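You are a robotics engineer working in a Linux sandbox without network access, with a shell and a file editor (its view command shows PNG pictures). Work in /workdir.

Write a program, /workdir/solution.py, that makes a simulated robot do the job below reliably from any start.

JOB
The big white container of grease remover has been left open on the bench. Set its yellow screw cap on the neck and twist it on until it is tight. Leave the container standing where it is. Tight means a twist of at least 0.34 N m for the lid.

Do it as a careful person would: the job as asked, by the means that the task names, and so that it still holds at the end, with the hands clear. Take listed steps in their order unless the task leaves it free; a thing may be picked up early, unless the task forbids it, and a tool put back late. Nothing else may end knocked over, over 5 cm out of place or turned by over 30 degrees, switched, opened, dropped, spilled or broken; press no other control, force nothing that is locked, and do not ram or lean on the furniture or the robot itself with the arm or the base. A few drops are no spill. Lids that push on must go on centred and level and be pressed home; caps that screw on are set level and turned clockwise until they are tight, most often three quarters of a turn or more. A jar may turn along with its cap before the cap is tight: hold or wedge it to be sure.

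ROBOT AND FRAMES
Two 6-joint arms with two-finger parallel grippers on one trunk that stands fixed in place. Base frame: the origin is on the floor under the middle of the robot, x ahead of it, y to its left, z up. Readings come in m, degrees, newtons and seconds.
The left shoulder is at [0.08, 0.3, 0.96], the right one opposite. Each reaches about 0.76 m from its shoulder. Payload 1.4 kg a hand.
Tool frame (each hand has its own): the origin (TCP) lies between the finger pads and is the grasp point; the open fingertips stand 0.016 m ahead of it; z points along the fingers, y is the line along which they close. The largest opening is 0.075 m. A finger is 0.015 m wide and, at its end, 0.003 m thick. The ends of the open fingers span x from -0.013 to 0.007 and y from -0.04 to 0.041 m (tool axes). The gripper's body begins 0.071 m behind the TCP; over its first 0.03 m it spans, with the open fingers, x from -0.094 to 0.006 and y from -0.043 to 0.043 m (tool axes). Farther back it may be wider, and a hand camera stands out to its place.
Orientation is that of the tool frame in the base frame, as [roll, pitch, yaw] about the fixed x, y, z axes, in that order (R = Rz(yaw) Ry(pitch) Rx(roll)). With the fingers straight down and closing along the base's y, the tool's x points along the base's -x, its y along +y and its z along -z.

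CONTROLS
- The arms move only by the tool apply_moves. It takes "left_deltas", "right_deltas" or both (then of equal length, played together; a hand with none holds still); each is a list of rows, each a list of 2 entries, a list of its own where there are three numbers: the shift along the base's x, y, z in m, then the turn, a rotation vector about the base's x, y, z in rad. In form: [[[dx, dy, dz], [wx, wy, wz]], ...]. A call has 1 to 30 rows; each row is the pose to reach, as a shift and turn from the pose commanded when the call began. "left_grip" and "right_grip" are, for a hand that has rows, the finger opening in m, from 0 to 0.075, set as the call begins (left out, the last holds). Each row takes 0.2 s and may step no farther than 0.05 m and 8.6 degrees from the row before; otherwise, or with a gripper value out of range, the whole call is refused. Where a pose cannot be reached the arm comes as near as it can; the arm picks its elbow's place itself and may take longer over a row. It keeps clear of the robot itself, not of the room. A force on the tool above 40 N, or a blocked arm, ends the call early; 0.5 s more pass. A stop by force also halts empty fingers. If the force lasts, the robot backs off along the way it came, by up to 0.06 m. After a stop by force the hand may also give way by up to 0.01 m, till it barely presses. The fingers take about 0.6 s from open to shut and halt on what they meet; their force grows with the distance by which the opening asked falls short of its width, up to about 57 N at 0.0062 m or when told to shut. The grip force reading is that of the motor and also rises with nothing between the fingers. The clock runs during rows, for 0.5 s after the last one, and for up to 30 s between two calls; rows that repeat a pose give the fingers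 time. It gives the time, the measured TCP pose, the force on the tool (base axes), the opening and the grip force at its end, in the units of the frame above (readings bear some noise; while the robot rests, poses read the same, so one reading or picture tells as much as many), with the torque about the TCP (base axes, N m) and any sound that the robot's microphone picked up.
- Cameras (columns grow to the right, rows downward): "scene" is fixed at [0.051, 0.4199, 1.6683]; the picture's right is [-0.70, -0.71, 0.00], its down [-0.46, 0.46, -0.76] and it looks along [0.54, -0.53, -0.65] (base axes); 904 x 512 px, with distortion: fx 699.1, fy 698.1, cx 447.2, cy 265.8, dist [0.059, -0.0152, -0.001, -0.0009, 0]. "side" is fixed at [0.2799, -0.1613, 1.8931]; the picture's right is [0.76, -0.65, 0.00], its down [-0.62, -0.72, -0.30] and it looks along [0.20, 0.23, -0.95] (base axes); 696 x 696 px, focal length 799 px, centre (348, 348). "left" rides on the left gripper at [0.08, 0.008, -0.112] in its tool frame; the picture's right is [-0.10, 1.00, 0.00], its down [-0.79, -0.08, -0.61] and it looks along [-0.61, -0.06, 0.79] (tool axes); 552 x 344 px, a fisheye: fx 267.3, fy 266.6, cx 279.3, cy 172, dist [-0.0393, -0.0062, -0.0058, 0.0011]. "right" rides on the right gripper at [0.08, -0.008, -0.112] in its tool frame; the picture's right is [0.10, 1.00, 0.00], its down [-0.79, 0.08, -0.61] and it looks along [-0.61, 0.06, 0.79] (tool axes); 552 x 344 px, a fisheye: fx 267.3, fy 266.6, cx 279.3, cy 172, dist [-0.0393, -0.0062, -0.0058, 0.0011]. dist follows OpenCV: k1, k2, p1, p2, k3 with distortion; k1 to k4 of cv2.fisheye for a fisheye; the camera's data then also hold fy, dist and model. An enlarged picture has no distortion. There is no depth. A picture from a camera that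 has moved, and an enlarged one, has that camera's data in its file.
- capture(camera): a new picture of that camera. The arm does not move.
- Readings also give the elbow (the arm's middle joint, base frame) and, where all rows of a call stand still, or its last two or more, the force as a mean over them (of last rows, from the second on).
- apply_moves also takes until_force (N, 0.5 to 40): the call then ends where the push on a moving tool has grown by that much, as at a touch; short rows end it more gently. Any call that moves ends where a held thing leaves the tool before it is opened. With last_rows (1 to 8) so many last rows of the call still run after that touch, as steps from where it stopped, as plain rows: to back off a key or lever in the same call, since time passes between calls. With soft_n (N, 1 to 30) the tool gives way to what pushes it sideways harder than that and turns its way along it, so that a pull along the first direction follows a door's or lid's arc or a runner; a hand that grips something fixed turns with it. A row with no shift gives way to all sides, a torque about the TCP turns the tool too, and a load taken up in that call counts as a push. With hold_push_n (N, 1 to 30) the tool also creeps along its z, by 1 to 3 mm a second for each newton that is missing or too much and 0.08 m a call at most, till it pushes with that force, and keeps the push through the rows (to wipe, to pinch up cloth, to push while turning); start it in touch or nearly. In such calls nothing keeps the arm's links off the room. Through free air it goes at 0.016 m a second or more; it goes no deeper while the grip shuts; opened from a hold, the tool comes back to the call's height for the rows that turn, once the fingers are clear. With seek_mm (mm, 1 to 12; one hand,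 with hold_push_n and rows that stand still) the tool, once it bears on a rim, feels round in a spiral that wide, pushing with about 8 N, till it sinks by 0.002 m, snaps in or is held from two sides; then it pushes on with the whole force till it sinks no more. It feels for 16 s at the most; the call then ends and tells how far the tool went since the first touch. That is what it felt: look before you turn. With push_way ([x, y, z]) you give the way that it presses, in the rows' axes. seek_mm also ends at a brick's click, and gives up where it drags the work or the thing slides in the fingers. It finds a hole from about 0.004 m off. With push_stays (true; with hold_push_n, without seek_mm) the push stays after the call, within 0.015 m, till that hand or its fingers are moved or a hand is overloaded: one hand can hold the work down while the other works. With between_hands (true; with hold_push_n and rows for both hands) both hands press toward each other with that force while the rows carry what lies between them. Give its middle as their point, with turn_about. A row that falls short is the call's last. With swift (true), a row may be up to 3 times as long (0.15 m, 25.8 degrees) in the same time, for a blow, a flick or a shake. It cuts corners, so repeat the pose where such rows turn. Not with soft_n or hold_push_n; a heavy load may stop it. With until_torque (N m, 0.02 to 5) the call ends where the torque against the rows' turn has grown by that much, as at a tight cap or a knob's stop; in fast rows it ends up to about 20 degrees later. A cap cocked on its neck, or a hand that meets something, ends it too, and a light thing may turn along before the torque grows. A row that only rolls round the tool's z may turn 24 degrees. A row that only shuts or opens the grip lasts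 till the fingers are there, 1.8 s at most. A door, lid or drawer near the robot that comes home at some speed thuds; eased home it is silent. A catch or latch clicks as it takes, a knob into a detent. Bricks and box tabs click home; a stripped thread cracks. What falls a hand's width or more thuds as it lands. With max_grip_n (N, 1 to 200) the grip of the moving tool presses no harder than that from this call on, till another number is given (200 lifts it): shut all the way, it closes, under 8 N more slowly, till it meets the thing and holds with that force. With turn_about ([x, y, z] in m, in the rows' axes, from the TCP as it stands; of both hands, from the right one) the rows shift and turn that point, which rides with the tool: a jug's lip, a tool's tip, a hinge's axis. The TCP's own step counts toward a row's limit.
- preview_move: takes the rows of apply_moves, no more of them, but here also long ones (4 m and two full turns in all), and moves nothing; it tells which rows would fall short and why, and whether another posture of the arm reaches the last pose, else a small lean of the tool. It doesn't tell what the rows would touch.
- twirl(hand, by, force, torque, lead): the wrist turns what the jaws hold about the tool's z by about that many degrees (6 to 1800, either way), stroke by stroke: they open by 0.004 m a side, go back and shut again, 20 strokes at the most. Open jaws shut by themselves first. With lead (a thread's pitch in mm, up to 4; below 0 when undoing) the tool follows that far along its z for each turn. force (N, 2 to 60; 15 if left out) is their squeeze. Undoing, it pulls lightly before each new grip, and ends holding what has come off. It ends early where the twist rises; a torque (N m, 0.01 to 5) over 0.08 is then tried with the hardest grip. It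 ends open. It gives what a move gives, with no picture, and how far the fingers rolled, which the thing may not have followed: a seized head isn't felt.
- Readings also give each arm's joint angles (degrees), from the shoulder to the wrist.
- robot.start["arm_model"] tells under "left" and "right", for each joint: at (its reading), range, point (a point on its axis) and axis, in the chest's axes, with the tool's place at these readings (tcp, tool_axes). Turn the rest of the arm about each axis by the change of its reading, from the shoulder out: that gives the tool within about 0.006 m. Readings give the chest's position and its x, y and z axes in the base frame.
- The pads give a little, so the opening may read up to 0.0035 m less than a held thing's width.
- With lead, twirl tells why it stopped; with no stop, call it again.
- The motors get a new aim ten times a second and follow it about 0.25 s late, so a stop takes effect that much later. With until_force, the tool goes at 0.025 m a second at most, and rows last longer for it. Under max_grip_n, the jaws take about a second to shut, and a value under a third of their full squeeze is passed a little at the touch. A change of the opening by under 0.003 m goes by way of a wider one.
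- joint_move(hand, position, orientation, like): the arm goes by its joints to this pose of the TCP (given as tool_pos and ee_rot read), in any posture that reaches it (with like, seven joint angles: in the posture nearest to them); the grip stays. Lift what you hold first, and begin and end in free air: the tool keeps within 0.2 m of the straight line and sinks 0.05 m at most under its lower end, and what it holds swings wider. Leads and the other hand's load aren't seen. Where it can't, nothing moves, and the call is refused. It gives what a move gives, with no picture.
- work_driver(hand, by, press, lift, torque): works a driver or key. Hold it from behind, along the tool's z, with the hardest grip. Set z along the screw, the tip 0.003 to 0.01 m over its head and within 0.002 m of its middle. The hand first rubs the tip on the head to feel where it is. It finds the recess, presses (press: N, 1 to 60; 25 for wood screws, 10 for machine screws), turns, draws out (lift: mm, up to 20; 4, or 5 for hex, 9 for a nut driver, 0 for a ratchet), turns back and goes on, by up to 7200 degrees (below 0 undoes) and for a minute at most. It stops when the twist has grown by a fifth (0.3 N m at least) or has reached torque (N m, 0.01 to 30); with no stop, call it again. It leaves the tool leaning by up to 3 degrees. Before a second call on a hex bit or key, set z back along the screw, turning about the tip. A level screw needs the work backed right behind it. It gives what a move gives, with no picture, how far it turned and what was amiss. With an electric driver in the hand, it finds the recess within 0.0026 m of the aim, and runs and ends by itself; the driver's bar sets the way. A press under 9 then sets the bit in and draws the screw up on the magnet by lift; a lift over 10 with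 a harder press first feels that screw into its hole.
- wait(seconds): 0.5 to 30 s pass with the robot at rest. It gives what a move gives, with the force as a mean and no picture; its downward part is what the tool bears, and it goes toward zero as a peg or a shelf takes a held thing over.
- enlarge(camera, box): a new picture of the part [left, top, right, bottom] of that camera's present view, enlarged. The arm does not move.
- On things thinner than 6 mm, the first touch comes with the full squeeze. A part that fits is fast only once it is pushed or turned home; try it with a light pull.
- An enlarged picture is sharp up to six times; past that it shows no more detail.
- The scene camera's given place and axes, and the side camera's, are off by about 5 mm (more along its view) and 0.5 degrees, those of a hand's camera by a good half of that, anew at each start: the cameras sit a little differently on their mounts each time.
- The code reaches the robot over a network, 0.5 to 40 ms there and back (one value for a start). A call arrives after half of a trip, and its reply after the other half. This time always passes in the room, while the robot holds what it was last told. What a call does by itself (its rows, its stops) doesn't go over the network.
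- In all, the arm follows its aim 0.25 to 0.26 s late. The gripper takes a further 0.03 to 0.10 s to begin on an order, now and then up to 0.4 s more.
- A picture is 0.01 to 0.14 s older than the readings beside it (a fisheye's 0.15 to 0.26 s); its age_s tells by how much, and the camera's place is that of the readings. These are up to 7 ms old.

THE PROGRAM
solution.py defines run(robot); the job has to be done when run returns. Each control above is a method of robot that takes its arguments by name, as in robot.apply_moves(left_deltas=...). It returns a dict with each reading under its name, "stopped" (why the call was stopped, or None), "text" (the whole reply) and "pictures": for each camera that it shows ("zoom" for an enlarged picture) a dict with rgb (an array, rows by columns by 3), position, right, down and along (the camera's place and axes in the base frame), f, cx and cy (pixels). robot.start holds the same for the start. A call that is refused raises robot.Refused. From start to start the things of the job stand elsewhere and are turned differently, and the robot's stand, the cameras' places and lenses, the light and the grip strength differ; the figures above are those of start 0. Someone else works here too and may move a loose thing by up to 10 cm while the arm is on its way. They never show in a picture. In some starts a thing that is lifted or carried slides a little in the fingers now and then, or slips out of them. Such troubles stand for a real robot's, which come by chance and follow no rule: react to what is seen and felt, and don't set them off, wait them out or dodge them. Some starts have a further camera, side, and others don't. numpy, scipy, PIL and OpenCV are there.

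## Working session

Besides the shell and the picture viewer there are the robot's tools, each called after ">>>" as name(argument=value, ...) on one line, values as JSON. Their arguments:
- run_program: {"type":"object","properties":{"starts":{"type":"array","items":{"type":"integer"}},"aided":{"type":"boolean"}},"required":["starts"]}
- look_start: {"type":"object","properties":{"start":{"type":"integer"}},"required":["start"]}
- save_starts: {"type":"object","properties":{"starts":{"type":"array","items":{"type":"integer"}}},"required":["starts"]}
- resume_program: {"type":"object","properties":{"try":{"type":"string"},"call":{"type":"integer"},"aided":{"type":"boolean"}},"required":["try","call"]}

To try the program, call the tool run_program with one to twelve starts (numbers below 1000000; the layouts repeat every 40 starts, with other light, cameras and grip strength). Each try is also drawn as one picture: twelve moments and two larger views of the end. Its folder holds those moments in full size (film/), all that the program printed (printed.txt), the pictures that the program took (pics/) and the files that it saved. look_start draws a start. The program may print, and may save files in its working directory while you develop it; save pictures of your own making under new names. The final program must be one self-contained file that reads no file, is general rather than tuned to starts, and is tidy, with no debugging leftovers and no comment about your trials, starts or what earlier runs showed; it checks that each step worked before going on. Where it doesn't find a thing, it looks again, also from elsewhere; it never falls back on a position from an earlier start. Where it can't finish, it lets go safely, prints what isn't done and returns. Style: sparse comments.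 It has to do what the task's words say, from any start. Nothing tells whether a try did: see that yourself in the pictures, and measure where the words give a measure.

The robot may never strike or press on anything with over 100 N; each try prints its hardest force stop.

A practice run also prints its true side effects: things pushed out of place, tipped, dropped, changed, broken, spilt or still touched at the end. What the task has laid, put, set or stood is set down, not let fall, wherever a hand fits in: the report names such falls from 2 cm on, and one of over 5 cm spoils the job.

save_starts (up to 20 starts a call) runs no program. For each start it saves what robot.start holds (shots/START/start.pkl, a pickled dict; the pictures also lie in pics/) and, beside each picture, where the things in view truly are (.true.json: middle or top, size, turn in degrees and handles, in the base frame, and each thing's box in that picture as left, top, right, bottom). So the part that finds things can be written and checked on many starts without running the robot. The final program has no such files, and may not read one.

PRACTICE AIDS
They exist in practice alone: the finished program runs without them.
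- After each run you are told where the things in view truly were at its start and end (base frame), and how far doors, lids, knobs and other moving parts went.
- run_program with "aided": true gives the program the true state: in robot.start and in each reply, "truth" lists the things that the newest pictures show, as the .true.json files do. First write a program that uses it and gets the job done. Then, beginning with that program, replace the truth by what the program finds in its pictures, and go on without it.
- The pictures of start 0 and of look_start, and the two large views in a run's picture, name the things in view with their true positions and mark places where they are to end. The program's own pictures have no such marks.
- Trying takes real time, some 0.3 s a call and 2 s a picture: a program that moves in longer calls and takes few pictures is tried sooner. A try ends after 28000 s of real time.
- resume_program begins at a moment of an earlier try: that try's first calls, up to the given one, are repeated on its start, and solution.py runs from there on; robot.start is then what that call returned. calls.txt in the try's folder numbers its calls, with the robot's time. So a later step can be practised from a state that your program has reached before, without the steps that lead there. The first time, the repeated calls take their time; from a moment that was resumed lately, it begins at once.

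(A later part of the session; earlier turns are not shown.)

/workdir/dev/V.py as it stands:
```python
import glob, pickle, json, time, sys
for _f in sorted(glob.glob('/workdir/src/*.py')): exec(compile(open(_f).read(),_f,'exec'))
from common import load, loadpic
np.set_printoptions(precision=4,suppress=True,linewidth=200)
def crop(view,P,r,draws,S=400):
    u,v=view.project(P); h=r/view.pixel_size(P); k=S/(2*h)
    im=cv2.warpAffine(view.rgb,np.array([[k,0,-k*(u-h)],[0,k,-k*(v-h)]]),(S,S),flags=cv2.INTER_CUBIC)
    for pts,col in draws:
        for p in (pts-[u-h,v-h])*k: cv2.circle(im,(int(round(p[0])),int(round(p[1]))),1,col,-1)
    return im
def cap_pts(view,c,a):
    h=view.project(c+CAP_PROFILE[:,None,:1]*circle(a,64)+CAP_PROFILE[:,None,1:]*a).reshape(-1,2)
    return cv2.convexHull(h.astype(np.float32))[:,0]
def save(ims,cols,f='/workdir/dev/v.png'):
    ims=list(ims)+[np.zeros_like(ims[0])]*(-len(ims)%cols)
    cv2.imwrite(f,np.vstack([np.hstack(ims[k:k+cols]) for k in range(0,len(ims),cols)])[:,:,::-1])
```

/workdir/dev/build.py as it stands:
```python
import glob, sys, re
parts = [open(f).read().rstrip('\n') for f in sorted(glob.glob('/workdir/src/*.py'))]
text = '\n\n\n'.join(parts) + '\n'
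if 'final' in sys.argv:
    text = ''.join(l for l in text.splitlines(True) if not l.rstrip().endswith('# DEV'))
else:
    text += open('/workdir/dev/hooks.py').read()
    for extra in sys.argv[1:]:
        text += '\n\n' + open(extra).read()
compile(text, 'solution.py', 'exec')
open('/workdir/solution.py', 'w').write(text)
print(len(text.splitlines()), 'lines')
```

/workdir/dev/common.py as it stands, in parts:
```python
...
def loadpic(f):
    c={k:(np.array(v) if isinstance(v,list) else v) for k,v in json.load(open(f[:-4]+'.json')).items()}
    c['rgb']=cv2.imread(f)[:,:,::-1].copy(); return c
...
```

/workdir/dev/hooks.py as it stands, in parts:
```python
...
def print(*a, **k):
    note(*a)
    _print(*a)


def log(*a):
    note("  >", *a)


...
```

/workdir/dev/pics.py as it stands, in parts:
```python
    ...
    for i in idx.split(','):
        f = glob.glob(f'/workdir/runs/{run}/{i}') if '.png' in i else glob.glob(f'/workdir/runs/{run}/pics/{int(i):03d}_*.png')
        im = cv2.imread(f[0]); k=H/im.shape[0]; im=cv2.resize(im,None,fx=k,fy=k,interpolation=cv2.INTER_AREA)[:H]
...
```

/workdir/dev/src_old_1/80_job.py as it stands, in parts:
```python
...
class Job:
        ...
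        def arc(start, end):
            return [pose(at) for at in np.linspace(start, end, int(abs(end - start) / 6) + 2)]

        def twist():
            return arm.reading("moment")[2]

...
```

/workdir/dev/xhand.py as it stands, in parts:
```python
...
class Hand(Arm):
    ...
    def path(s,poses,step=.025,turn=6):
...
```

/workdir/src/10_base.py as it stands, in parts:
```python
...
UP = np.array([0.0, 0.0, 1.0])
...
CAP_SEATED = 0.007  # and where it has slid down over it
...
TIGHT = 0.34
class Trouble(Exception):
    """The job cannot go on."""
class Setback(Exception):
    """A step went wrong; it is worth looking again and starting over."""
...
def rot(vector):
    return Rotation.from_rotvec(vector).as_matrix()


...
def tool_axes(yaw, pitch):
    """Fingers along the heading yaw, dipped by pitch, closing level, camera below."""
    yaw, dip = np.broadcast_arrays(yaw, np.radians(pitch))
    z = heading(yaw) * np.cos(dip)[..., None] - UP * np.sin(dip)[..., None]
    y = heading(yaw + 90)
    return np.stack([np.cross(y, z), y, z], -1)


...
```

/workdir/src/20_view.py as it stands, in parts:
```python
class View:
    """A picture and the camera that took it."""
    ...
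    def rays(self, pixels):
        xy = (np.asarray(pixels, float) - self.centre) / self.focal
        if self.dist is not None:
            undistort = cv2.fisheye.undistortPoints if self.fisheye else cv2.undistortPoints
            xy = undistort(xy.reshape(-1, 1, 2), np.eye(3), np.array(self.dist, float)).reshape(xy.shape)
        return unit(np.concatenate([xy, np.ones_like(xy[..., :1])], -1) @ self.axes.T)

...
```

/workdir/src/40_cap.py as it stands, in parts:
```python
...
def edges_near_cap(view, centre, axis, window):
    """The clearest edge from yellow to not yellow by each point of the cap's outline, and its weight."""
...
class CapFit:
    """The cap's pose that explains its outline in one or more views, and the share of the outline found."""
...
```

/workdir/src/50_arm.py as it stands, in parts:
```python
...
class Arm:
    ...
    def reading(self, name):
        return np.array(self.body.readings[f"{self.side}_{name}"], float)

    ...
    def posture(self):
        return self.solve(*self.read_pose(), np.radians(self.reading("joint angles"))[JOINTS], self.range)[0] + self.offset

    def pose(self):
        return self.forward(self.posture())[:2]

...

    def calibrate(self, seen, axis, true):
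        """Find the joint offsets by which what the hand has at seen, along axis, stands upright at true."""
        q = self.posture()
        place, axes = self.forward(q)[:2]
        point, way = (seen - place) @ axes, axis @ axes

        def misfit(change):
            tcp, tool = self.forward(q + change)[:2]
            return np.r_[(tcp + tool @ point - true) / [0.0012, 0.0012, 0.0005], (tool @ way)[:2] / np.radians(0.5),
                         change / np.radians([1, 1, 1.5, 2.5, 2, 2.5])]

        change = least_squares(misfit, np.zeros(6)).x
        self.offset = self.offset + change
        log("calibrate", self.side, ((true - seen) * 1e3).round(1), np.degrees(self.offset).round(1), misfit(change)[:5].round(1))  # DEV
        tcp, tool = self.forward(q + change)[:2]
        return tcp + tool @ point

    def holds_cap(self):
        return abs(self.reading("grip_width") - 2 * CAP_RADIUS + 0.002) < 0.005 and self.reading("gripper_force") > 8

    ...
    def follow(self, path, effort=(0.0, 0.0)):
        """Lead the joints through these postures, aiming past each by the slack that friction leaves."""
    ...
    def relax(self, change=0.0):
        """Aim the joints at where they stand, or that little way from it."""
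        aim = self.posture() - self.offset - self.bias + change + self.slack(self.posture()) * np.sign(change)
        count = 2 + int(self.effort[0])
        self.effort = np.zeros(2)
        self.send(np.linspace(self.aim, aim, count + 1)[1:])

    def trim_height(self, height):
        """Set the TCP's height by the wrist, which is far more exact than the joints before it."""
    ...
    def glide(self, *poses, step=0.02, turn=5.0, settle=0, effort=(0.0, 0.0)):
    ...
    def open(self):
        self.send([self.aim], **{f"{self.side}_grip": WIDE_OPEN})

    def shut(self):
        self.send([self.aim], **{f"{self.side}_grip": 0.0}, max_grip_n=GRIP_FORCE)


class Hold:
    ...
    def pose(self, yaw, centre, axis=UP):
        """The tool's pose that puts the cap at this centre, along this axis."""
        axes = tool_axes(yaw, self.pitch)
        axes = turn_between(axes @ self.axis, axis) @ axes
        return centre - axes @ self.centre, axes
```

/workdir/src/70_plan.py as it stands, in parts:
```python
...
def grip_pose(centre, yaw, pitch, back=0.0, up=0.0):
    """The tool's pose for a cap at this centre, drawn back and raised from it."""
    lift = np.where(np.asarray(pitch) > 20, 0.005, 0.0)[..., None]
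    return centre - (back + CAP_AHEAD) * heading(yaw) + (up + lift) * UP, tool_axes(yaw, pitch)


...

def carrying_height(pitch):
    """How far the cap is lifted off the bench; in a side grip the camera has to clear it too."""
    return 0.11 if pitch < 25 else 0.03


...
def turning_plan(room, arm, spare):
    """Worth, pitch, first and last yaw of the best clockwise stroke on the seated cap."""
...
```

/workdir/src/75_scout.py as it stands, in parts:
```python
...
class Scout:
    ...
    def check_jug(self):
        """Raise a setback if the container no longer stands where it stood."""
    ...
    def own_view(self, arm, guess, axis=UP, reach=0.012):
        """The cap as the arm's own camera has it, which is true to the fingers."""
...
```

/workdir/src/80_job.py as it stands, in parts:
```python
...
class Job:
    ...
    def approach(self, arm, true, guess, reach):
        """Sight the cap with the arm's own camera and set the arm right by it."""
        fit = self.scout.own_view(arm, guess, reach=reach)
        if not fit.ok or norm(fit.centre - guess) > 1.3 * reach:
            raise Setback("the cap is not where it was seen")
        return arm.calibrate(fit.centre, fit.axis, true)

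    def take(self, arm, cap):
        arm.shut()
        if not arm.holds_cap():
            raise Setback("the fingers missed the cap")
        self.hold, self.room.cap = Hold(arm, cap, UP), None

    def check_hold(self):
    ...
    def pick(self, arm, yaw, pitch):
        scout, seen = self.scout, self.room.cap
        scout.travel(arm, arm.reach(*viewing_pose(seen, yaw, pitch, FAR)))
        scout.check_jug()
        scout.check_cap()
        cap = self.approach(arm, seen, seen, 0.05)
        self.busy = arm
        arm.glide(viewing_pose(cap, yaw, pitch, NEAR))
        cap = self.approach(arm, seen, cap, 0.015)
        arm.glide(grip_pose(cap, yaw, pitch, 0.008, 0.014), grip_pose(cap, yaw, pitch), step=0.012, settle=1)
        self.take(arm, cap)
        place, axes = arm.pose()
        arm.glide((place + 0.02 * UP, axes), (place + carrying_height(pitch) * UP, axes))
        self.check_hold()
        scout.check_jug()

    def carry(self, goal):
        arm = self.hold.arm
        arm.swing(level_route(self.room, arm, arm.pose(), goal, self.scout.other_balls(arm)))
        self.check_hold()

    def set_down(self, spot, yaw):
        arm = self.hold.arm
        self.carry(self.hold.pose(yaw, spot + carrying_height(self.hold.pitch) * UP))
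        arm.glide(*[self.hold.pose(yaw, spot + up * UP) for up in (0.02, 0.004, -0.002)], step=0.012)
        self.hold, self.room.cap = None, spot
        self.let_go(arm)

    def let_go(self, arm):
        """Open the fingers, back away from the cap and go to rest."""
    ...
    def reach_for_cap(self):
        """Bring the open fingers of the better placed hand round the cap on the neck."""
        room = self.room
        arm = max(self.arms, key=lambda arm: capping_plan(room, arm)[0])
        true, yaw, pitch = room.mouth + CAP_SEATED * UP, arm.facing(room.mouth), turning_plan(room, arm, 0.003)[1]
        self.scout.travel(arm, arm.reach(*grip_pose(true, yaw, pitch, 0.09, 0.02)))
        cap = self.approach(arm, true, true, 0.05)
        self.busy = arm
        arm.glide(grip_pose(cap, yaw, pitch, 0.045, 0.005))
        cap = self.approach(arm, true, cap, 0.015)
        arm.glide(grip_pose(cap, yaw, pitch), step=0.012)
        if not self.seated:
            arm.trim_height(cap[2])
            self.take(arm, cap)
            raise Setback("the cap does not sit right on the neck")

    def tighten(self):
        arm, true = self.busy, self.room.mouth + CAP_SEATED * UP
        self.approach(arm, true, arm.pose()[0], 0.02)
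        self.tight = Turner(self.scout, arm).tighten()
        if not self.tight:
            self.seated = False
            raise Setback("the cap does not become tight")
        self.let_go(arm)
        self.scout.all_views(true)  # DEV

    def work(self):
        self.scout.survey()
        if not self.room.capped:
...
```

```bash
cd /workdir; grep "survey\|stage" runs/031_start28/log.txt | head -3; cat > dev/t19.py <<'E'
from V import *
ims=[]
for a in sys.argv[1:]:
    run,idx=a.split(':')
    for i in idx.split(','):
        f=glob.glob(f'/workdir/runs/{run}/pics/{int(i):03d}_*.png')[0]; v=View(loadpic(f),True)
        # guess: centre ray at a distance from box size
        ray=v.rays(v.size/2.); half=np.arccos(v.rays(np.array([0,v.size[1]/2.]))@ray); g=v.pos+ray*0.04/np.tan(half)
        fit=CapFit([v],g,UP,0.01,4.0); print(run,i,round(fit.share,2),fit.centre,np.degrees(fit.axis[:2]).round(1),round(fit.error*1e3,2))
        e,inner,w=edges_near_cap(v,fit.centre,fit.axis,.001)
        ims.append(crop(v,fit.centre,.04,[(cap_pts(v,fit.centre,fit.axis),(255,0,0)),(e[w>.5],(0,0,255))],450))
save(ims,min(3,len(ims)))
E
cd dev; python t19.py 031_start28:69,74 031_start24:62
```

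```text
  > survey 0.5740000000000003 [0.736 0.08  1.071] 186 False [ 0.6718 -0.0711  0.811 ] ['side', 'scene']
  > stage right 43 20.51125276202149 [ 0.63  -0.06   0.811] 22.828709965628793
  > survey 0.5740000000000003 [0.7348 0.0795 1.071 ] 186 False [ 0.6242 -0.067   0.811 ] ['side', 'scene']
031_start28 69 0.74 [ 0.6345 -0.0723  0.8129] [-0.5  0.4] 1.62
031_start28 74 0.8 [ 0.6365 -0.0674  0.814 ] [ 0.7 -0. ] 1.06
031_start24 62 0.66 [ 0.5354 -0.0572  0.8132] [3.4 5.6] 5.53
```

View /workdir/dev/v.png

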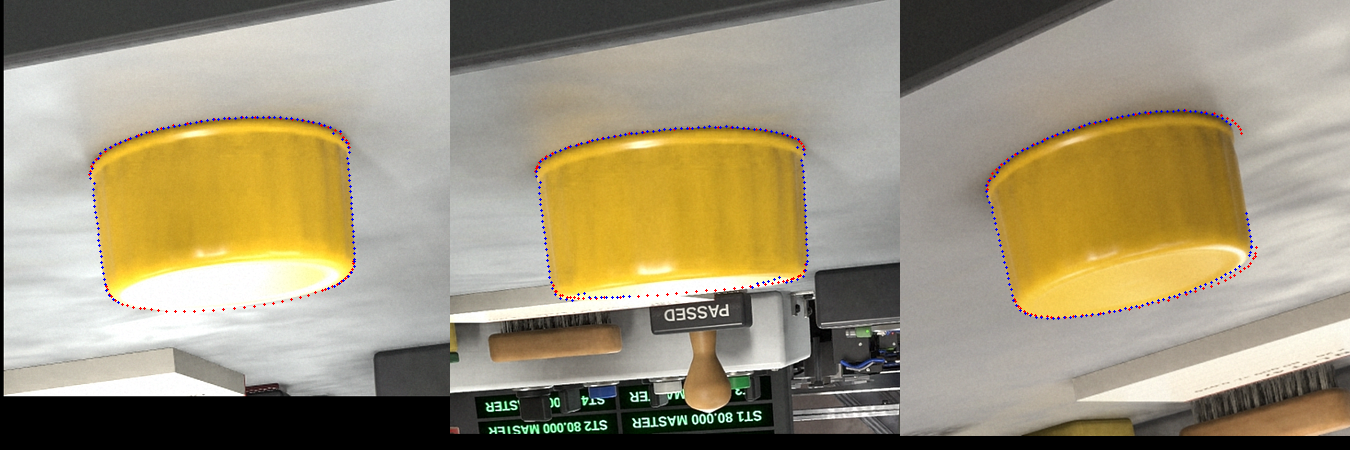

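```bash
cd /workdir; cat > dev/sub.py <<'E'
def sub(p, *pairs):
    p='/workdir/'+p
    s=open(p).read()
    for a,b in pairs:
        assert s.count(a)==1,(p,a,s.count(a))
        s=s.replace(a,b)
    open(p,'w').write(s)
E
cat > src/78_turn.py <<'E'
AIMED_TWIST = TIGHT + 0.1  # allows for the readings' friction
PRESS = 4.8  # N; keeps the container from turning along


class Turner:
    """Turns the seated cap stroke by stroke. The hand's camera finds it at both ends of each."""

    def __init__(self, scout, arm):
        self.scout, self.arm = scout, arm
        _, self.pitch, self.first, self.last = turning_plan(scout.room, arm, 0.003)
        log("turning", self.pitch, self.first, self.last)  # DEV
        if self.first - self.last < 12:
            raise Setback("the hand has no room to turn the cap")
        self.ends = np.array([scout.room.mouth + CAP_SEATED * UP] * 2)
        self.idle = self.twist = self.best = self.turned = self.strained = 0.0
        self.press = PRESS

    def centre(self, yaw):
        """Where the arm's model has the cap at this yaw; an error at the wrist moves it along an arc."""
        last, first, now = np.exp(1j * np.radians([self.last, self.first, yaw]))
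        share, span = (now - last) / (first - last), self.ends[1] - self.ends[0]
        return self.ends[0] + share.real * span + share.imag * np.cross(UP, span)

    def sweep(self, yaw, up=0.0):
        start = self.arm.yaw()
        yaws = np.linspace(start, yaw, int(abs(yaw - start) / 6) + 2)[1:]
        self.arm.glide(*[sighting_pose(self.centre(at) + up * UP, at, self.pitch) for at in yaws], turn=7.5)

    def sight(self, end):
        for up, reach in ((0.0, 0.012), (0.012, 0.02)):
            self.sweep((self.last, self.first)[end], up)
            fit = self.scout.own_view(self.arm, self.ends[end], reach=reach)
            if fit.share > 0.55:
                self.ends[end] = fit.centre
                return
        raise Setback("the cap is not seen on the neck")

    def gauge_friction(self):
        """The twist that the joints' friction shows in a stroke with open fingers."""
        self.sight(1)
        twists = []
        for yaw in np.linspace(self.first, self.last, 8)[1:]:
            self.sweep(yaw)
            twists.append(self.arm.reading("moment")[2])
        self.idle = np.mean(twists)
        log("idle", np.array(twists))  # DEV

    def grip(self):
        arm = self.arm
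        self.sight(0)
        for _ in range(3):
            self.sight(1)
            arm.glide(grip_pose(self.ends[1], self.first, self.pitch), step=0.012)
            arm.trim_height(self.ends[1, 2])
            if abs(arm.pose()[0][2] - self.ends[1, 2]) < 0.006:
                arm.shut()
                if arm.holds_cap() and abs(arm.pose()[0][2] - self.ends[1, 2]) < 0.008:
                    return
                arm.open()
        raise Setback("the fingers get no good grip on the cap")

    def stroke(self):
        """Grip, press, turn and let go; tells whether the cap would turn no further."""
        arm = self.arm
        self.grip()
        place, axes = arm.pose()
        hold = (self.ends[1] - place) @ axes
        shift, hold = -hold[1] * axes[:, 1], hold * [1, 0, 1]
        yaw = start = arm.yaw()
        twists, stuck = [0.0, 0.0], False
        try:
            arm.follow([arm.posture()], (self.press, 0.0))
            while yaw > self.last and not stuck:
                step = min(3 if self.twist > 0.12 else 6, yaw - self.last + 0.5)
                yaw -= step
                axes = tool_axes(yaw, self.pitch) @ rot([0, 0, np.arcsin(arm.pose()[1][2, 1])])
                arm.glide((self.centre(yaw) + shift - axes @ hold, axes), turn=7.5, effort=(self.press, self.twist))
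                twists.append(arm.reading("moment")[2] - self.idle)
                self.twist = np.clip(0.3 * self.twist + 0.7 * twists[-1], 0, 0.7)
                self.best = max(self.best, np.mean(twists[-3:]), np.mean(twists[-2:]) - 0.04)
                self.strained = 0.0 if max(twists[-2:]) < 0.14 and len(twists) > 3 else self.strained + step * (twists[-1] > 0.2)
                stuck = self.best > AIMED_TWIST or self.strained > 28
                log("twist", round(twists[-1], 2), round(self.twist, 2), round(self.strained))  # DEV
        except Setback:  # an arm that trails its aim too far is stopped as blocked
            self.press *= 0.75
        self.turned += start - arm.yaw()
        arm.relax()
        arm.open()
        log("stroke", self.turned, self.best, self.strained, stuck)  # DEV
        return stuck

    def tighten(self):
        """Tells whether the cap took a tight cap's twist. A stop is tried again in a fresh grip,
        unless the hand has strained for so long that the container must be turning along."""
        self.gauge_friction()
        stops = 0
        for _ in range(30):
            stops = stops + 1 if self.stroke() else 0
            if stops == 2 or (stops and self.strained > 20):
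                return self.best > TIGHT + 0.04
            if self.turned > 720 or self.press < 0.4 * PRESS:
                break
            self.best = 0.0
        return False
E
python - <<'E'
import sys; sys.path.insert(0,'dev')
from sub import sub
sub('src/70_plan.py',('''def carrying_height(pitch):''','''def sighting_pose(centre, yaw, pitch):
    """Above and behind a grip on the seated cap, so that the hand's camera sees over the container's handle."""
    return grip_pose(centre, yaw, pitch, 0.01, 0.024 - 0.0015 * pitch)


def carrying_height(pitch):'''))
sub('src/50_arm.py',('''    def calibrate(self, seen, axis, true):
        """Find the joint offsets by which what the hand has at seen, along axis, stands upright at true."""
''','''    def calibrate(self, fit, true):
        """Find the joint offsets by which the cap that the hand's camera has seen stands upright at true."""
'''),
('''        point, way = (seen - place) @ axes, axis @ axes
''','''        point, way = (fit.centre - place) @ axes, fit.axis @ axes
        tilt_sd = np.radians(0.5 + 10 * max(0.92 - fit.share, 0))
'''),
('''[0.0012, 0.0012, 0.0005], (tool @ way)[:2] / np.radians(0.5),''','''[0.0025, 0.0025, 0.0005], (tool @ way)[:2] / tilt_sd,'''),
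('((true - seen) * 1e3)','((true - fit.centre) * 1e3)'))
sub('src/80_job.py',('arm.calibrate(fit.centre, fit.axis, true)','arm.calibrate(fit, true)'),
('''        arm.glide(grip_pose(cap, yaw, pitch, 0.008, 0.014), grip_pose(cap, yaw, pitch), step=0.012, settle=1)
        self.take(arm, cap)
        place, axes = arm.pose()
        arm.glide((place + 0.02 * UP, axes), (place + carrying_height(pitch) * UP, axes))
        self.check_hold()
        scout.check_jug()
''','''        arm.glide(grip_pose(cap, yaw, pitch, 0.008, 0.014), grip_pose(cap, yaw, pitch), step=0.012, settle=1)
        place, axes = self.lift(arm, cap, pitch)
        cap = place + axes @ self.hold.centre
        if np.abs(grip_pose(cap, yaw, pitch)[0] - place)[[0, 2]].max() > 0.006:
            log("regrip", grip_pose(cap, yaw, pitch)[0] - place)  # DEV
            arm.glide((place + 0.02 * UP, axes), (place, axes), step=0.012, settle=1)
            self.hold, self.room.cap = None, cap
            arm.open()
            arm.glide(grip_pose(cap, yaw, pitch), settle=1)
            self.lift(arm, cap, pitch)
        scout.check_jug()

    def lift(self, arm, cap, pitch):
        """Grip the cap, lift it and see how it sits; gives the pose in which it was gripped."""
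        self.take(arm, cap)
        place, axes = arm.pose()
        arm.glide((place + 0.02 * UP, axes), (place + carrying_height(pitch) * UP, axes))
        self.check_hold()
        return place, axes
'''),
('''        arm.glide(grip_pose(cap, yaw, pitch, 0.045, 0.005))
''','''        arm.glide(grip_pose(cap, yaw, pitch, 0.045, 0.012))
'''),
('''        arm, true = self.busy, self.room.mouth + CAP_SEATED * UP
        self.approach(arm, true, arm.pose()[0], 0.02)
        self.tight = Turner(self.scout, arm).tighten()
        if not self.tight:
            self.seated = False
            raise Setback("the cap does not become tight")
''','''        arm, true = self.busy, self.room.mouth + CAP_SEATED * UP
        turner, cap = Turner(self.scout, arm), arm.pose()[0]
        arm.glide(sighting_pose(cap, arm.yaw(), turner.pitch), step=0.012)
        self.approach(arm, true, cap, 0.02)
        self.tight = turner.tighten()
        if not self.tight and turner.turned > 720:
            self.seated = False
            raise Setback("the cap does not take the thread")
        if not self.tight:
            raise Trouble("the cap does not take the full twist")
'''))
E
python dev/build.py
```

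```text
1705 lines
```

```bash
cd /workdir; python - <<'E'
import sys; sys.path.insert(0,'dev')
from sub import sub
sub('src/80_job.py',('if np.abs(grip_pose(cap, yaw, pitch)[0] - place)[[0, 2]].max() > 0.006:','if np.abs((grip_pose(cap, yaw, pitch)[0] - place) @ axes)[[0, 2]].max() > 0.006:'))
E
python dev/build.py
```

```text
1705 lines
```

>>> run_program(starts=[44,68,60,75,63,45,58,78,62,72,41,51], aided=true)

```text
start 44: the program ran to its end; ended at 326 s after 270 calls; force stops 0; side effects: none; picture: runs/032_start44/film.png
truly, at the start (base frame, m): grease remover container middle [0.744, 0.12, 0.941], turned 173.0 degrees; lid middle [0.667, -0.09, 0.811], turned -90.0 degrees; tool drawer middle [0.703, -0.13, 0.687], slid to 0.0 (shut 0.0, open 0.36)
truly, at the end (base frame, m): grease remover container middle [0.754, 0.134, 0.941], turned 150.0 degrees; tool drawer middle [0.703, -0.13, 0.687], slid to 0.0 (shut 0.0, open 0.36); lid middle [0.754, 0.134, 1.076], turned -11.0 degrees
truly, parts that move: tool drawer slides from 0 (shut) to 360 (open) mm: 0 at the start, 0 to 0 on the way, 0 at the end; height gauge lever turns from 0 (shut) to 60 (open) degrees: -0 at the start, -0 to -0 on the way, -0 at the end; gauge platen slides from 0 (shut) to 55 (open) mm: -0 at the start, -0 to -0 on the way, -0 at the end; air valve turns from 0 (shut) to 90 (open) degrees: 0 at the start, 0 to 0 on the way, 0 at the end; gauge start button slides from 0 (shut) to 4 (open) mm: -0 at the start, -0 to -0 on the way, -0 at the end; mastering button slides from 0 (shut) to 4 (open) mm: -0 at the start, -0 to -0 on the way, -0 at the end; height gauge zero button slides from 0 (shut) to 4 (open) mm: -0 at the start, -0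 to -0 on the way, -0 at the end; reset button slides from 0 (shut) to 4 (open) mm: -0 at the start, -0 to -0 on the way, -0 at the end
Done: the cap is on the container and tight.

start 68: the program ran to its end; ended at 344 s after 296 calls; force stops 0; side effects: none; picture: runs/032_start68/film.png
truly, at the start (base frame, m): grease remover container middle [0.743, 0.077, 0.941], turned -175.0 degrees; lid middle [0.68, -0.075, 0.811], turned -90.0 degrees; tool drawer middle [0.753, -0.18, 0.687], slid to 0.0 (shut 0.0, open 0.36)
truly, at the end (base frame, m): grease remover container middle [0.741, 0.079, 0.941], turned 170.0 degrees; tool drawer middle [0.753, -0.18, 0.687], slid to 0.0 (shut 0.0, open 0.36)
truly, parts that move: tool drawer slides from 0 (shut) to 360 (open) mm: 0 at the start, 0 to 0 on the way, 0 at the end; height gauge lever turns from 0 (shut) to 60 (open) degrees: -0 at the start, -0 to -0 on the way, -0 at the end; gauge platen slides from 0 (shut) to 55 (open) mm: -0 at the start, -0 to -0 on the way, -0 at the end; height gauge zero button slides from 0 (shut) to 4 (open) mm: -0 at the start, -0 to -0 on the way, -0 at the end
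Done: the cap is on the container and tight.

start 60: the program ran to its end; ended at 300 s after 263 calls; force stops 0; side effects: none; picture: runs/032_start60/film.png
truly, at the start (base frame, m): grease remover container middle [0.718, 0.082, 0.941], turned 74.0 degrees; lid middle [0.727, -0.14, 0.811], turned -90.0 degrees; tool drawer middle [0.703, -0.18, 0.687], slid to 0.0 (shut 0.0, open 0.36)
truly, at the end (base frame, m): grease remover container middle [0.722, 0.084, 0.941], turned 69.0 degrees; tool drawer middle [0.703, -0.18, 0.687], slid to 0.0 (shut 0.0, open 0.36); lid middle [0.722, 0.084, 1.076], turned 2.0 degrees
truly, parts that move: tool drawer slides from 0 (shut) to 360 (open) mm: 0 at the start, 0 to 0 on the way, 0 at the end; height gauge lever turns from 0 (shut) to 60 (open) degrees: -0 at the start, -0 to -0 on the way, -0 at the end; gauge platen slides from 0 (shut) to 55 (open) mm: -0 at the start, -0 to -0 on the way, -0 at the end; air valve turns from 0 (shut) to 90 (open) degrees: 0 at the start, 0 to 0 on the way, 0 at the end; gauge start button slides from 0 (shut) to 4 (open) mm: -0 at the start, -0 to -0 on the way, -0 at the end; mastering button slides from 0 (shut) to 4 (open) mm: -0 at the start, -0 to -0 on the way, -0 at the end; reset button slides from 0 (shut) to 4 (open) mm: -0 at the start, -0 to -0 on the way, -0 at the end; height gauge zero button slides from 0 (shut) to 4 (open) mm: -0 at the start, -0 to -0 on the way, -0 at the end
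Done: the cap is on the container and tight.

start 75: the program ran to its end; ended at 308 s after 261 calls; force stops 0; side effects: none; picture: runs/032_start75/film.png
truly, at the start (base frame, m): grease remover container middle [0.709, 0.068, 0.941], turned 159.0 degrees; lid middle [0.63, -0.176, 0.811], turned -90.0 degrees; tool drawer middle [0.703, -0.18, 0.687], slid to 0.0 (shut 0.0, open 0.36)
truly, at the end (base frame, m): grease remover container middle [0.71, 0.07, 0.941], turned 154.0 degrees; tool drawer middle [0.703, -0.18, 0.687], slid to 0.0 (shut 0.0, open 0.36); lid middle [0.71, 0.07, 1.076], turned -13.0 degrees
truly, parts that move: tool drawer slides from 0 (shut) to 360 (open) mm: 0 at the start, 0 to 0 on the way, 0 at the end; height gauge lever turns from 0 (shut) to 60 (open) degrees: -0 at the start, -0 to -0 on the way, -0 at the end; gauge platen slides from 0 (shut) to 55 (open) mm: -0 at the start, -0 to -0 on the way, -0 at the end; air valve turns from 0 (shut) to 90 (open) degrees: 0 at the start, 0 to 0 on the way, 0 at the end; mastering button slides from 0 (shut) to 4 (open) mm: -0 at the start, -0 to -0 on the way, -0 at the end; gauge start button slides from 0 (shut) to 4 (open) mm: -0 at the start, -0 to -0 on the way, -0 at the end; reset button slides from 0 (shut) to 4 (open) mm: -0 at the start, -0 to -0 on the way, -0 at the end; height gauge zero button slides from 0 (shut) to 4 (open) mm: -0 at the start, -0 to -0 on the way, -0 at the end
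Done: the cap is on the container and tight.

start 63: the program ran to its end; ended at 329 s after 270 calls; force stops 0; side effects: none; picture: runs/032_start63/film.png
truly, at the start (base frame, m): grease remover container middle [0.722, 0.083, 0.941], turned -3.0 degrees; lid middle [0.728, -0.09, 0.811], turned -90.0 degrees; tool drawer middle [0.703, -0.13, 0.687], slid to 0.0 (shut 0.0, open 0.36)
truly, at the end (base frame, m): grease remover container middle [0.721, 0.082, 0.941], turned -11.0 degrees; tool drawer middle [0.703, -0.13, 0.687], slid to 0.0 (shut 0.0, open 0.36); lid middle [0.721, 0.082, 1.076], turned -6.0 degrees
truly, parts that move: tool drawer slides from 0 (shut) to 360 (open) mm: 0 at the start, 0 to 0 on the way, 0 at the end; height gauge lever turns from 0 (shut) to 60 (open) degrees: -0 at the start, -0 to -0 on the way, -0 at the end; gauge platen slides from 0 (shut) to 55 (open) mm: -0 at the start, -0 to -0 on the way, -0 at the end; air valve turns from 0 (shut) to 90 (open) degrees: 0 at the start, 0 to 0 on the way, 0 at the end; mastering button slides from 0 (shut) to 4 (open) mm: -0 at the start, -0 to -0 on the way, -0 at the end; gauge start button slides from 0 (shut) to 4 (open) mm: -0 at the start, -0 to -0 on the way, -0 at the end; reset button slides from 0 (shut) to 4 (open) mm: -0 at the start, -0 to -0 on the way, -0 at the end; height gauge zero button slides from 0 (shut) to 4 (open) mm: -0 at the start, -0 to -0 on the way, -0 at the end
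Done: the cap is on the container and tight.

start 45: the program ran to its end; ended at 661 s after 547 calls; force stops 0; side effects: none; picture: runs/032_start45/film.png
truly, at the start (base frame, m): grease remover container middle [0.754, 0.102, 0.941], turned 78.0 degrees; lid middle [0.63, 0.033, 0.811], turned -90.0 degrees; tool drawer middle [0.703, -0.13, 0.687], slid to 0.0 (shut 0.0, open 0.36)
truly, at the end (base frame, m): grease remover container middle [0.752, 0.101, 0.941], turned 71.0 degrees; tool drawer middle [0.703, -0.13, 0.687], slid to 0.0 (shut 0.0, open 0.36); lid middle [0.752, 0.101, 1.076], turned -8.0 degrees
truly, parts that move: tool drawer slides from 0 (shut) to 360 (open) mm: 0 at the start, 0 to 0 on the way, 0 at the end; height gauge lever turns from 0 (shut) to 60 (open) degrees: -0 at the start, -0 to -0 on the way, -0 at the end; gauge platen slides from 0 (shut) to 55 (open) mm: -0 at the start, -0 to -0 on the way, -0 at the end; height gauge zero button slides from 0 (shut) to 4 (open) mm: -0 at the start, -0 to -0 on the way, -0 at the end; air valve turns from 0 (shut) to 90 (open) degrees: 0 at the start, 0 to 0 on the way, 0 at the end; mastering button slides from 0 (shut) to 4 (open) mm: -0 at the start, -0 to -0 on the way, -0 at the end; gauge start button slides from 0 (shut) to 4 (open) mm: -0 at the start, -0 to -0 on the way, -0 at the end
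Setback: the cap in the hand is not clearly seen.
Setback: the cap in the hand is not clearly seen.
Setback: the cap in the hand is not clearly seen.
Done: the cap is on the container and tight.

start 58: the program ran to its end; ended at 305 s after 266 calls; force stops 0; side effects: none; picture: runs/032_start58/film.png
truly, at the start (base frame, m): grease remover container middle [0.751, 0.104, 0.941], turned -103.0 degrees; lid middle [0.665, -0.09, 0.811], turned -90.0 degrees; tool drawer middle [0.703, -0.13, 0.687], slid to 0.0 (shut 0.0, open 0.36)
truly, at the end (base frame, m): grease remover container middle [0.749, 0.105, 0.941], turned -112.0 degrees; tool drawer middle [0.703, -0.13, 0.687], slid to 0.0 (shut 0.0, open 0.36)
truly, parts that move: tool drawer slides from 0 (shut) to 360 (open) mm: 0 at the start, 0 to 0 on the way, 0 at the end; height gauge lever turns from 0 (shut) to 60 (open) degrees: -0 at the start, -0 to -0 on the way, -0 at the end; gauge platen slides from 0 (shut) to 55 (open) mm: -0 at the start, -0 to -0 on the way, -0 at the end; air valve turns from 0 (shut) to 90 (open) degrees: 0 at the start, 0 to 0 on the way, 0 at the end; gauge start button slides from 0 (shut) to 4 (open) mm: -0 at the start, -0 to -0 on the way, -0 at the end; mastering button slides from 0 (shut) to 4 (open) mm: -0 at the start, -0 to -0 on the way, -0 at the end; height gauge zero button slides from 0 (shut) to 4 (open) mm: -0 at the start, -0 to -0 on the way, -0 at the end; reset button slides from 0 (shut) to 4 (open) mm: -0 at the start, -0 to -0 on the way, -0 at the end
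Done: the cap is on the container and tight.

start 78: the program ran to its end; ended at 425 s after 333 calls; force stops 0; side effects: none; picture: runs/032_start78/film.png
truly, at the start (base frame, m): grease remover container middle [0.741, 0.153, 0.941], turned 124.0 degrees; lid middle [0.63, -0.093, 0.811], turned -90.0 degrees; tool drawer middle [0.703, -0.08, 0.687], slid to 0.0 (shut 0.0, open 0.36)
truly, at the end (base frame, m): grease remover container middle [0.74, 0.152, 0.941], turned 113.0 degrees; lid middle [0.74, 0.152, 1.076], turned -9.0 degrees; tool drawer middle [0.703, -0.08, 0.687], slid to 0.0 (shut 0.0, open 0.36)
truly, parts that move: tool drawer slides from 0 (shut) to 360 (open) mm: 0 at the start, 0 to 0 on the way, 0 at the end; height gauge lever turns from 0 (shut) to 60 (open) degrees: -0 at the start, -0 to -0 on the way, -0 at the end; air valve turns from 0 (shut) to 90 (open) degrees: 0 at the start, 0 to 0 on the way, 0 at the end; gauge platen slides from 0 (shut) to 55 (open) mm: -0 at the start, -0 to -0 on the way, -0 at the end; mastering button slides from 0 (shut) to 4 (open) mm: -0 at the start, -0 to -0 on the way, -0 at the end; reset button slides from 0 (shut) to 4 (open) mm: -0 at the start, -0 to -0 on the way, -0 at the end; gauge start button slides from 0 (shut) to 4 (open) mm: -0 at the start, -0 to -0 on the way, -0 at the end; height gauge zero button slides from 0 (shut) to 4 (open) mm: -0 at the start, -0 to -0 on the way, -0 at the end
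Setback: the cap is not where it was seen.
Setback: the cap is not where it was seen.
Done: the cap is on the container and tight.

start 62: the program ran to its end; ended at 343 s after 289 calls; force stops 0; side effects: none; picture: runs/032_start62/film.png
truly, at the start (base frame, m): grease remover container middle [0.73, 0.136, 0.941], turned -47.0 degrees; lid middle [0.63, -0.076, 0.811], turned -90.0 degrees; tool drawer middle [0.703, -0.08, 0.687], slid to 0.0 (shut 0.0, open 0.36)
truly, at the end (base frame, m): grease remover container middle [0.732, 0.139, 0.941], turned -58.0 degrees; lid middle [0.732, 0.139, 1.076], turned -3.0 degrees; tool drawer middle [0.703, -0.08, 0.687], slid to 0.0 (shut 0.0, open 0.36)
truly, parts that move: tool drawer slides from 0 (shut) to 360 (open) mm: 0 at the start, 0 to 0 on the way, 0 at the end; height gauge lever turns from 0 (shut) to 60 (open) degrees: -0 at the start, -0 to -0 on the way, -0 at the end; gauge platen slides from 0 (shut) to 55 (open) mm: -0 at the start, -0 to -0 on the way, -0 at the end; air valve turns from 0 (shut) to 90 (open) degrees: 0 at the start, 0 to 0 on the way, 0 at the end; mastering button slides from 0 (shut) to 4 (open) mm: -0 at the start, -0 to -0 on the way, -0 at the end; gauge start button slides from 0 (shut) to 4 (open) mm: -0 at the start, -0 to -0 on the way, -0 at the end; height gauge zero button slides from 0 (shut) to 4 (open) mm: -0 at the start, -0 to -0 on the way, -0 at the end
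Done: the cap is on the container and tight.

start 72: the program ran to its end; ended at 390 s after 266 calls; force stops 0; side effects: none; picture: runs/032_start72/film.png
truly, at the start (base frame, m): grease remover container middle [0.709, 0.103, 0.941], turned 170.0 degrees; lid middle [0.63, -0.083, 0.811], turned -90.0 degrees; tool drawer middle [0.703, -0.08, 0.687], slid to 0.0 (shut 0.0, open 0.36)
truly, at the end (base frame, m): grease remover container middle [0.709, 0.103, 0.941], turned 170.0 degrees; lid middle [0.583, -0.06, 0.811], turned -86.0 degrees; tool drawer middle [0.703, -0.08, 0.687], slid to 0.0 (shut 0.0, open 0.36)
truly, parts that move: tool drawer slides from 0 (shut) to 360 (open) mm: 0 at the start, 0 to 0 on the way, 0 at the end; height gauge lever turns from 0 (shut) to 60 (open) degrees: -0 at the start, -0 to -0 on the way, -0 at the end; gauge platen slides from 0 (shut) to 55 (open) mm: -0 at the start, -0 to -0 on the way, -0 at the end; air valve turns from 0 (shut) to 90 (open) degrees: 0 at the start, 0 to 0 on the way, 0 at the end; mastering button slides from 0 (shut) to 4 (open) mm: -0 at the start, -0 to -0 on the way, -0 at the end; gauge start button slides from 0 (shut) to 4 (open) mm: -0 at the start, -0 to -0 on the way, -0 at the end; reset button slides from 0 (shut) to 4 (open) mm: -0 at the start, -0 to -0 on the way, -0 at the end
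Setback: the cap is not where it was seen.
Setback: the cap is not where it was seen.
Setback: the cap is not where it was seen.
Setback: the cap is not where it was seen.
Setback: the cap is not where it was seen.
Setback: the cap is not where it was seen.
Setback: the cap is not where it was seen.
Not done: the cap is not screwed on.

start 41: the program ran to its end; ended at 305 s after 259 calls; force stops 0; side effects: none; picture: runs/032_start41/film.png
truly, at the start (base frame, m): grease remover container middle [0.672, 0.284, 0.941], turned 116.0 degrees; lid middle [0.63, 0.13, 0.811], turned -90.0 degrees; tool drawer middle [0.703, -0.08, 0.687], slid to 0.0 (shut 0.0, open 0.36)
truly, at the end (base frame, m): grease remover container middle [0.672, 0.285, 0.941], turned 111.0 degrees; lid middle [0.672, 0.285, 1.076], turned -30.0 degrees; tool drawer middle [0.703, -0.08, 0.687], slid to 0.0 (shut 0.0, open 0.36)
truly, parts that move: tool drawer slides from 0 (shut) to 360 (open) mm: 0 at the start, 0 to 0 on the way, 0 at the end; height gauge lever turns from 0 (shut) to 60 (open) degrees: -0 at the start, -0 to -0 on the way, -0 at the end; gauge platen slides from 0 (shut) to 55 (open) mm: -0 at the start, -0 to -0 on the way, -0 at the end; height gauge zero button slides from 0 (shut) to 4 (open) mm: -0 at the start, -0 to -0 on the way, -0 at the end
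Done: the cap is on the container and tight.

start 51: the program ran to its end; ended at 312 s after 264 calls; force stops 0; side effects: none; picture: runs/032_start51/film.png
truly, at the start (base frame, m): grease remover container middle [0.586, 0.285, 0.941], turned 87.0 degrees; tool drawer middle [0.703, -0.18, 0.687], slid to 0.0 (shut 0.0, open 0.36); lid middle [0.63, 0.057, 0.811], turned -90.0 degrees
truly, at the end (base frame, m): grease remover container middle [0.585, 0.284, 0.941], turned 77.0 degrees; lid middle [0.585, 0.284, 1.076], turned 14.0 degrees; tool drawer middle [0.703, -0.18, 0.687], slid to 0.0 (shut 0.0, open 0.36)
truly, parts that move: tool drawer slides from 0 (shut) to 360 (open) mm: 0 at the start, 0 to 0 on the way, 0 at the end; height gauge lever turns from 0 (shut) to 60 (open) degrees: -0 at the start, -0 to -0 on the way, -0 at the end; gauge platen slides from 0 (shut) to 55 (open) mm: -0 at the start, -0 to -0 on the way, -0 at the end; height gauge zero button slides from 0 (shut) to 4 (open) mm: -0 at the start, -0 to -0 on the way, -0 at the end
Done: the cap is on the container and tight.
```

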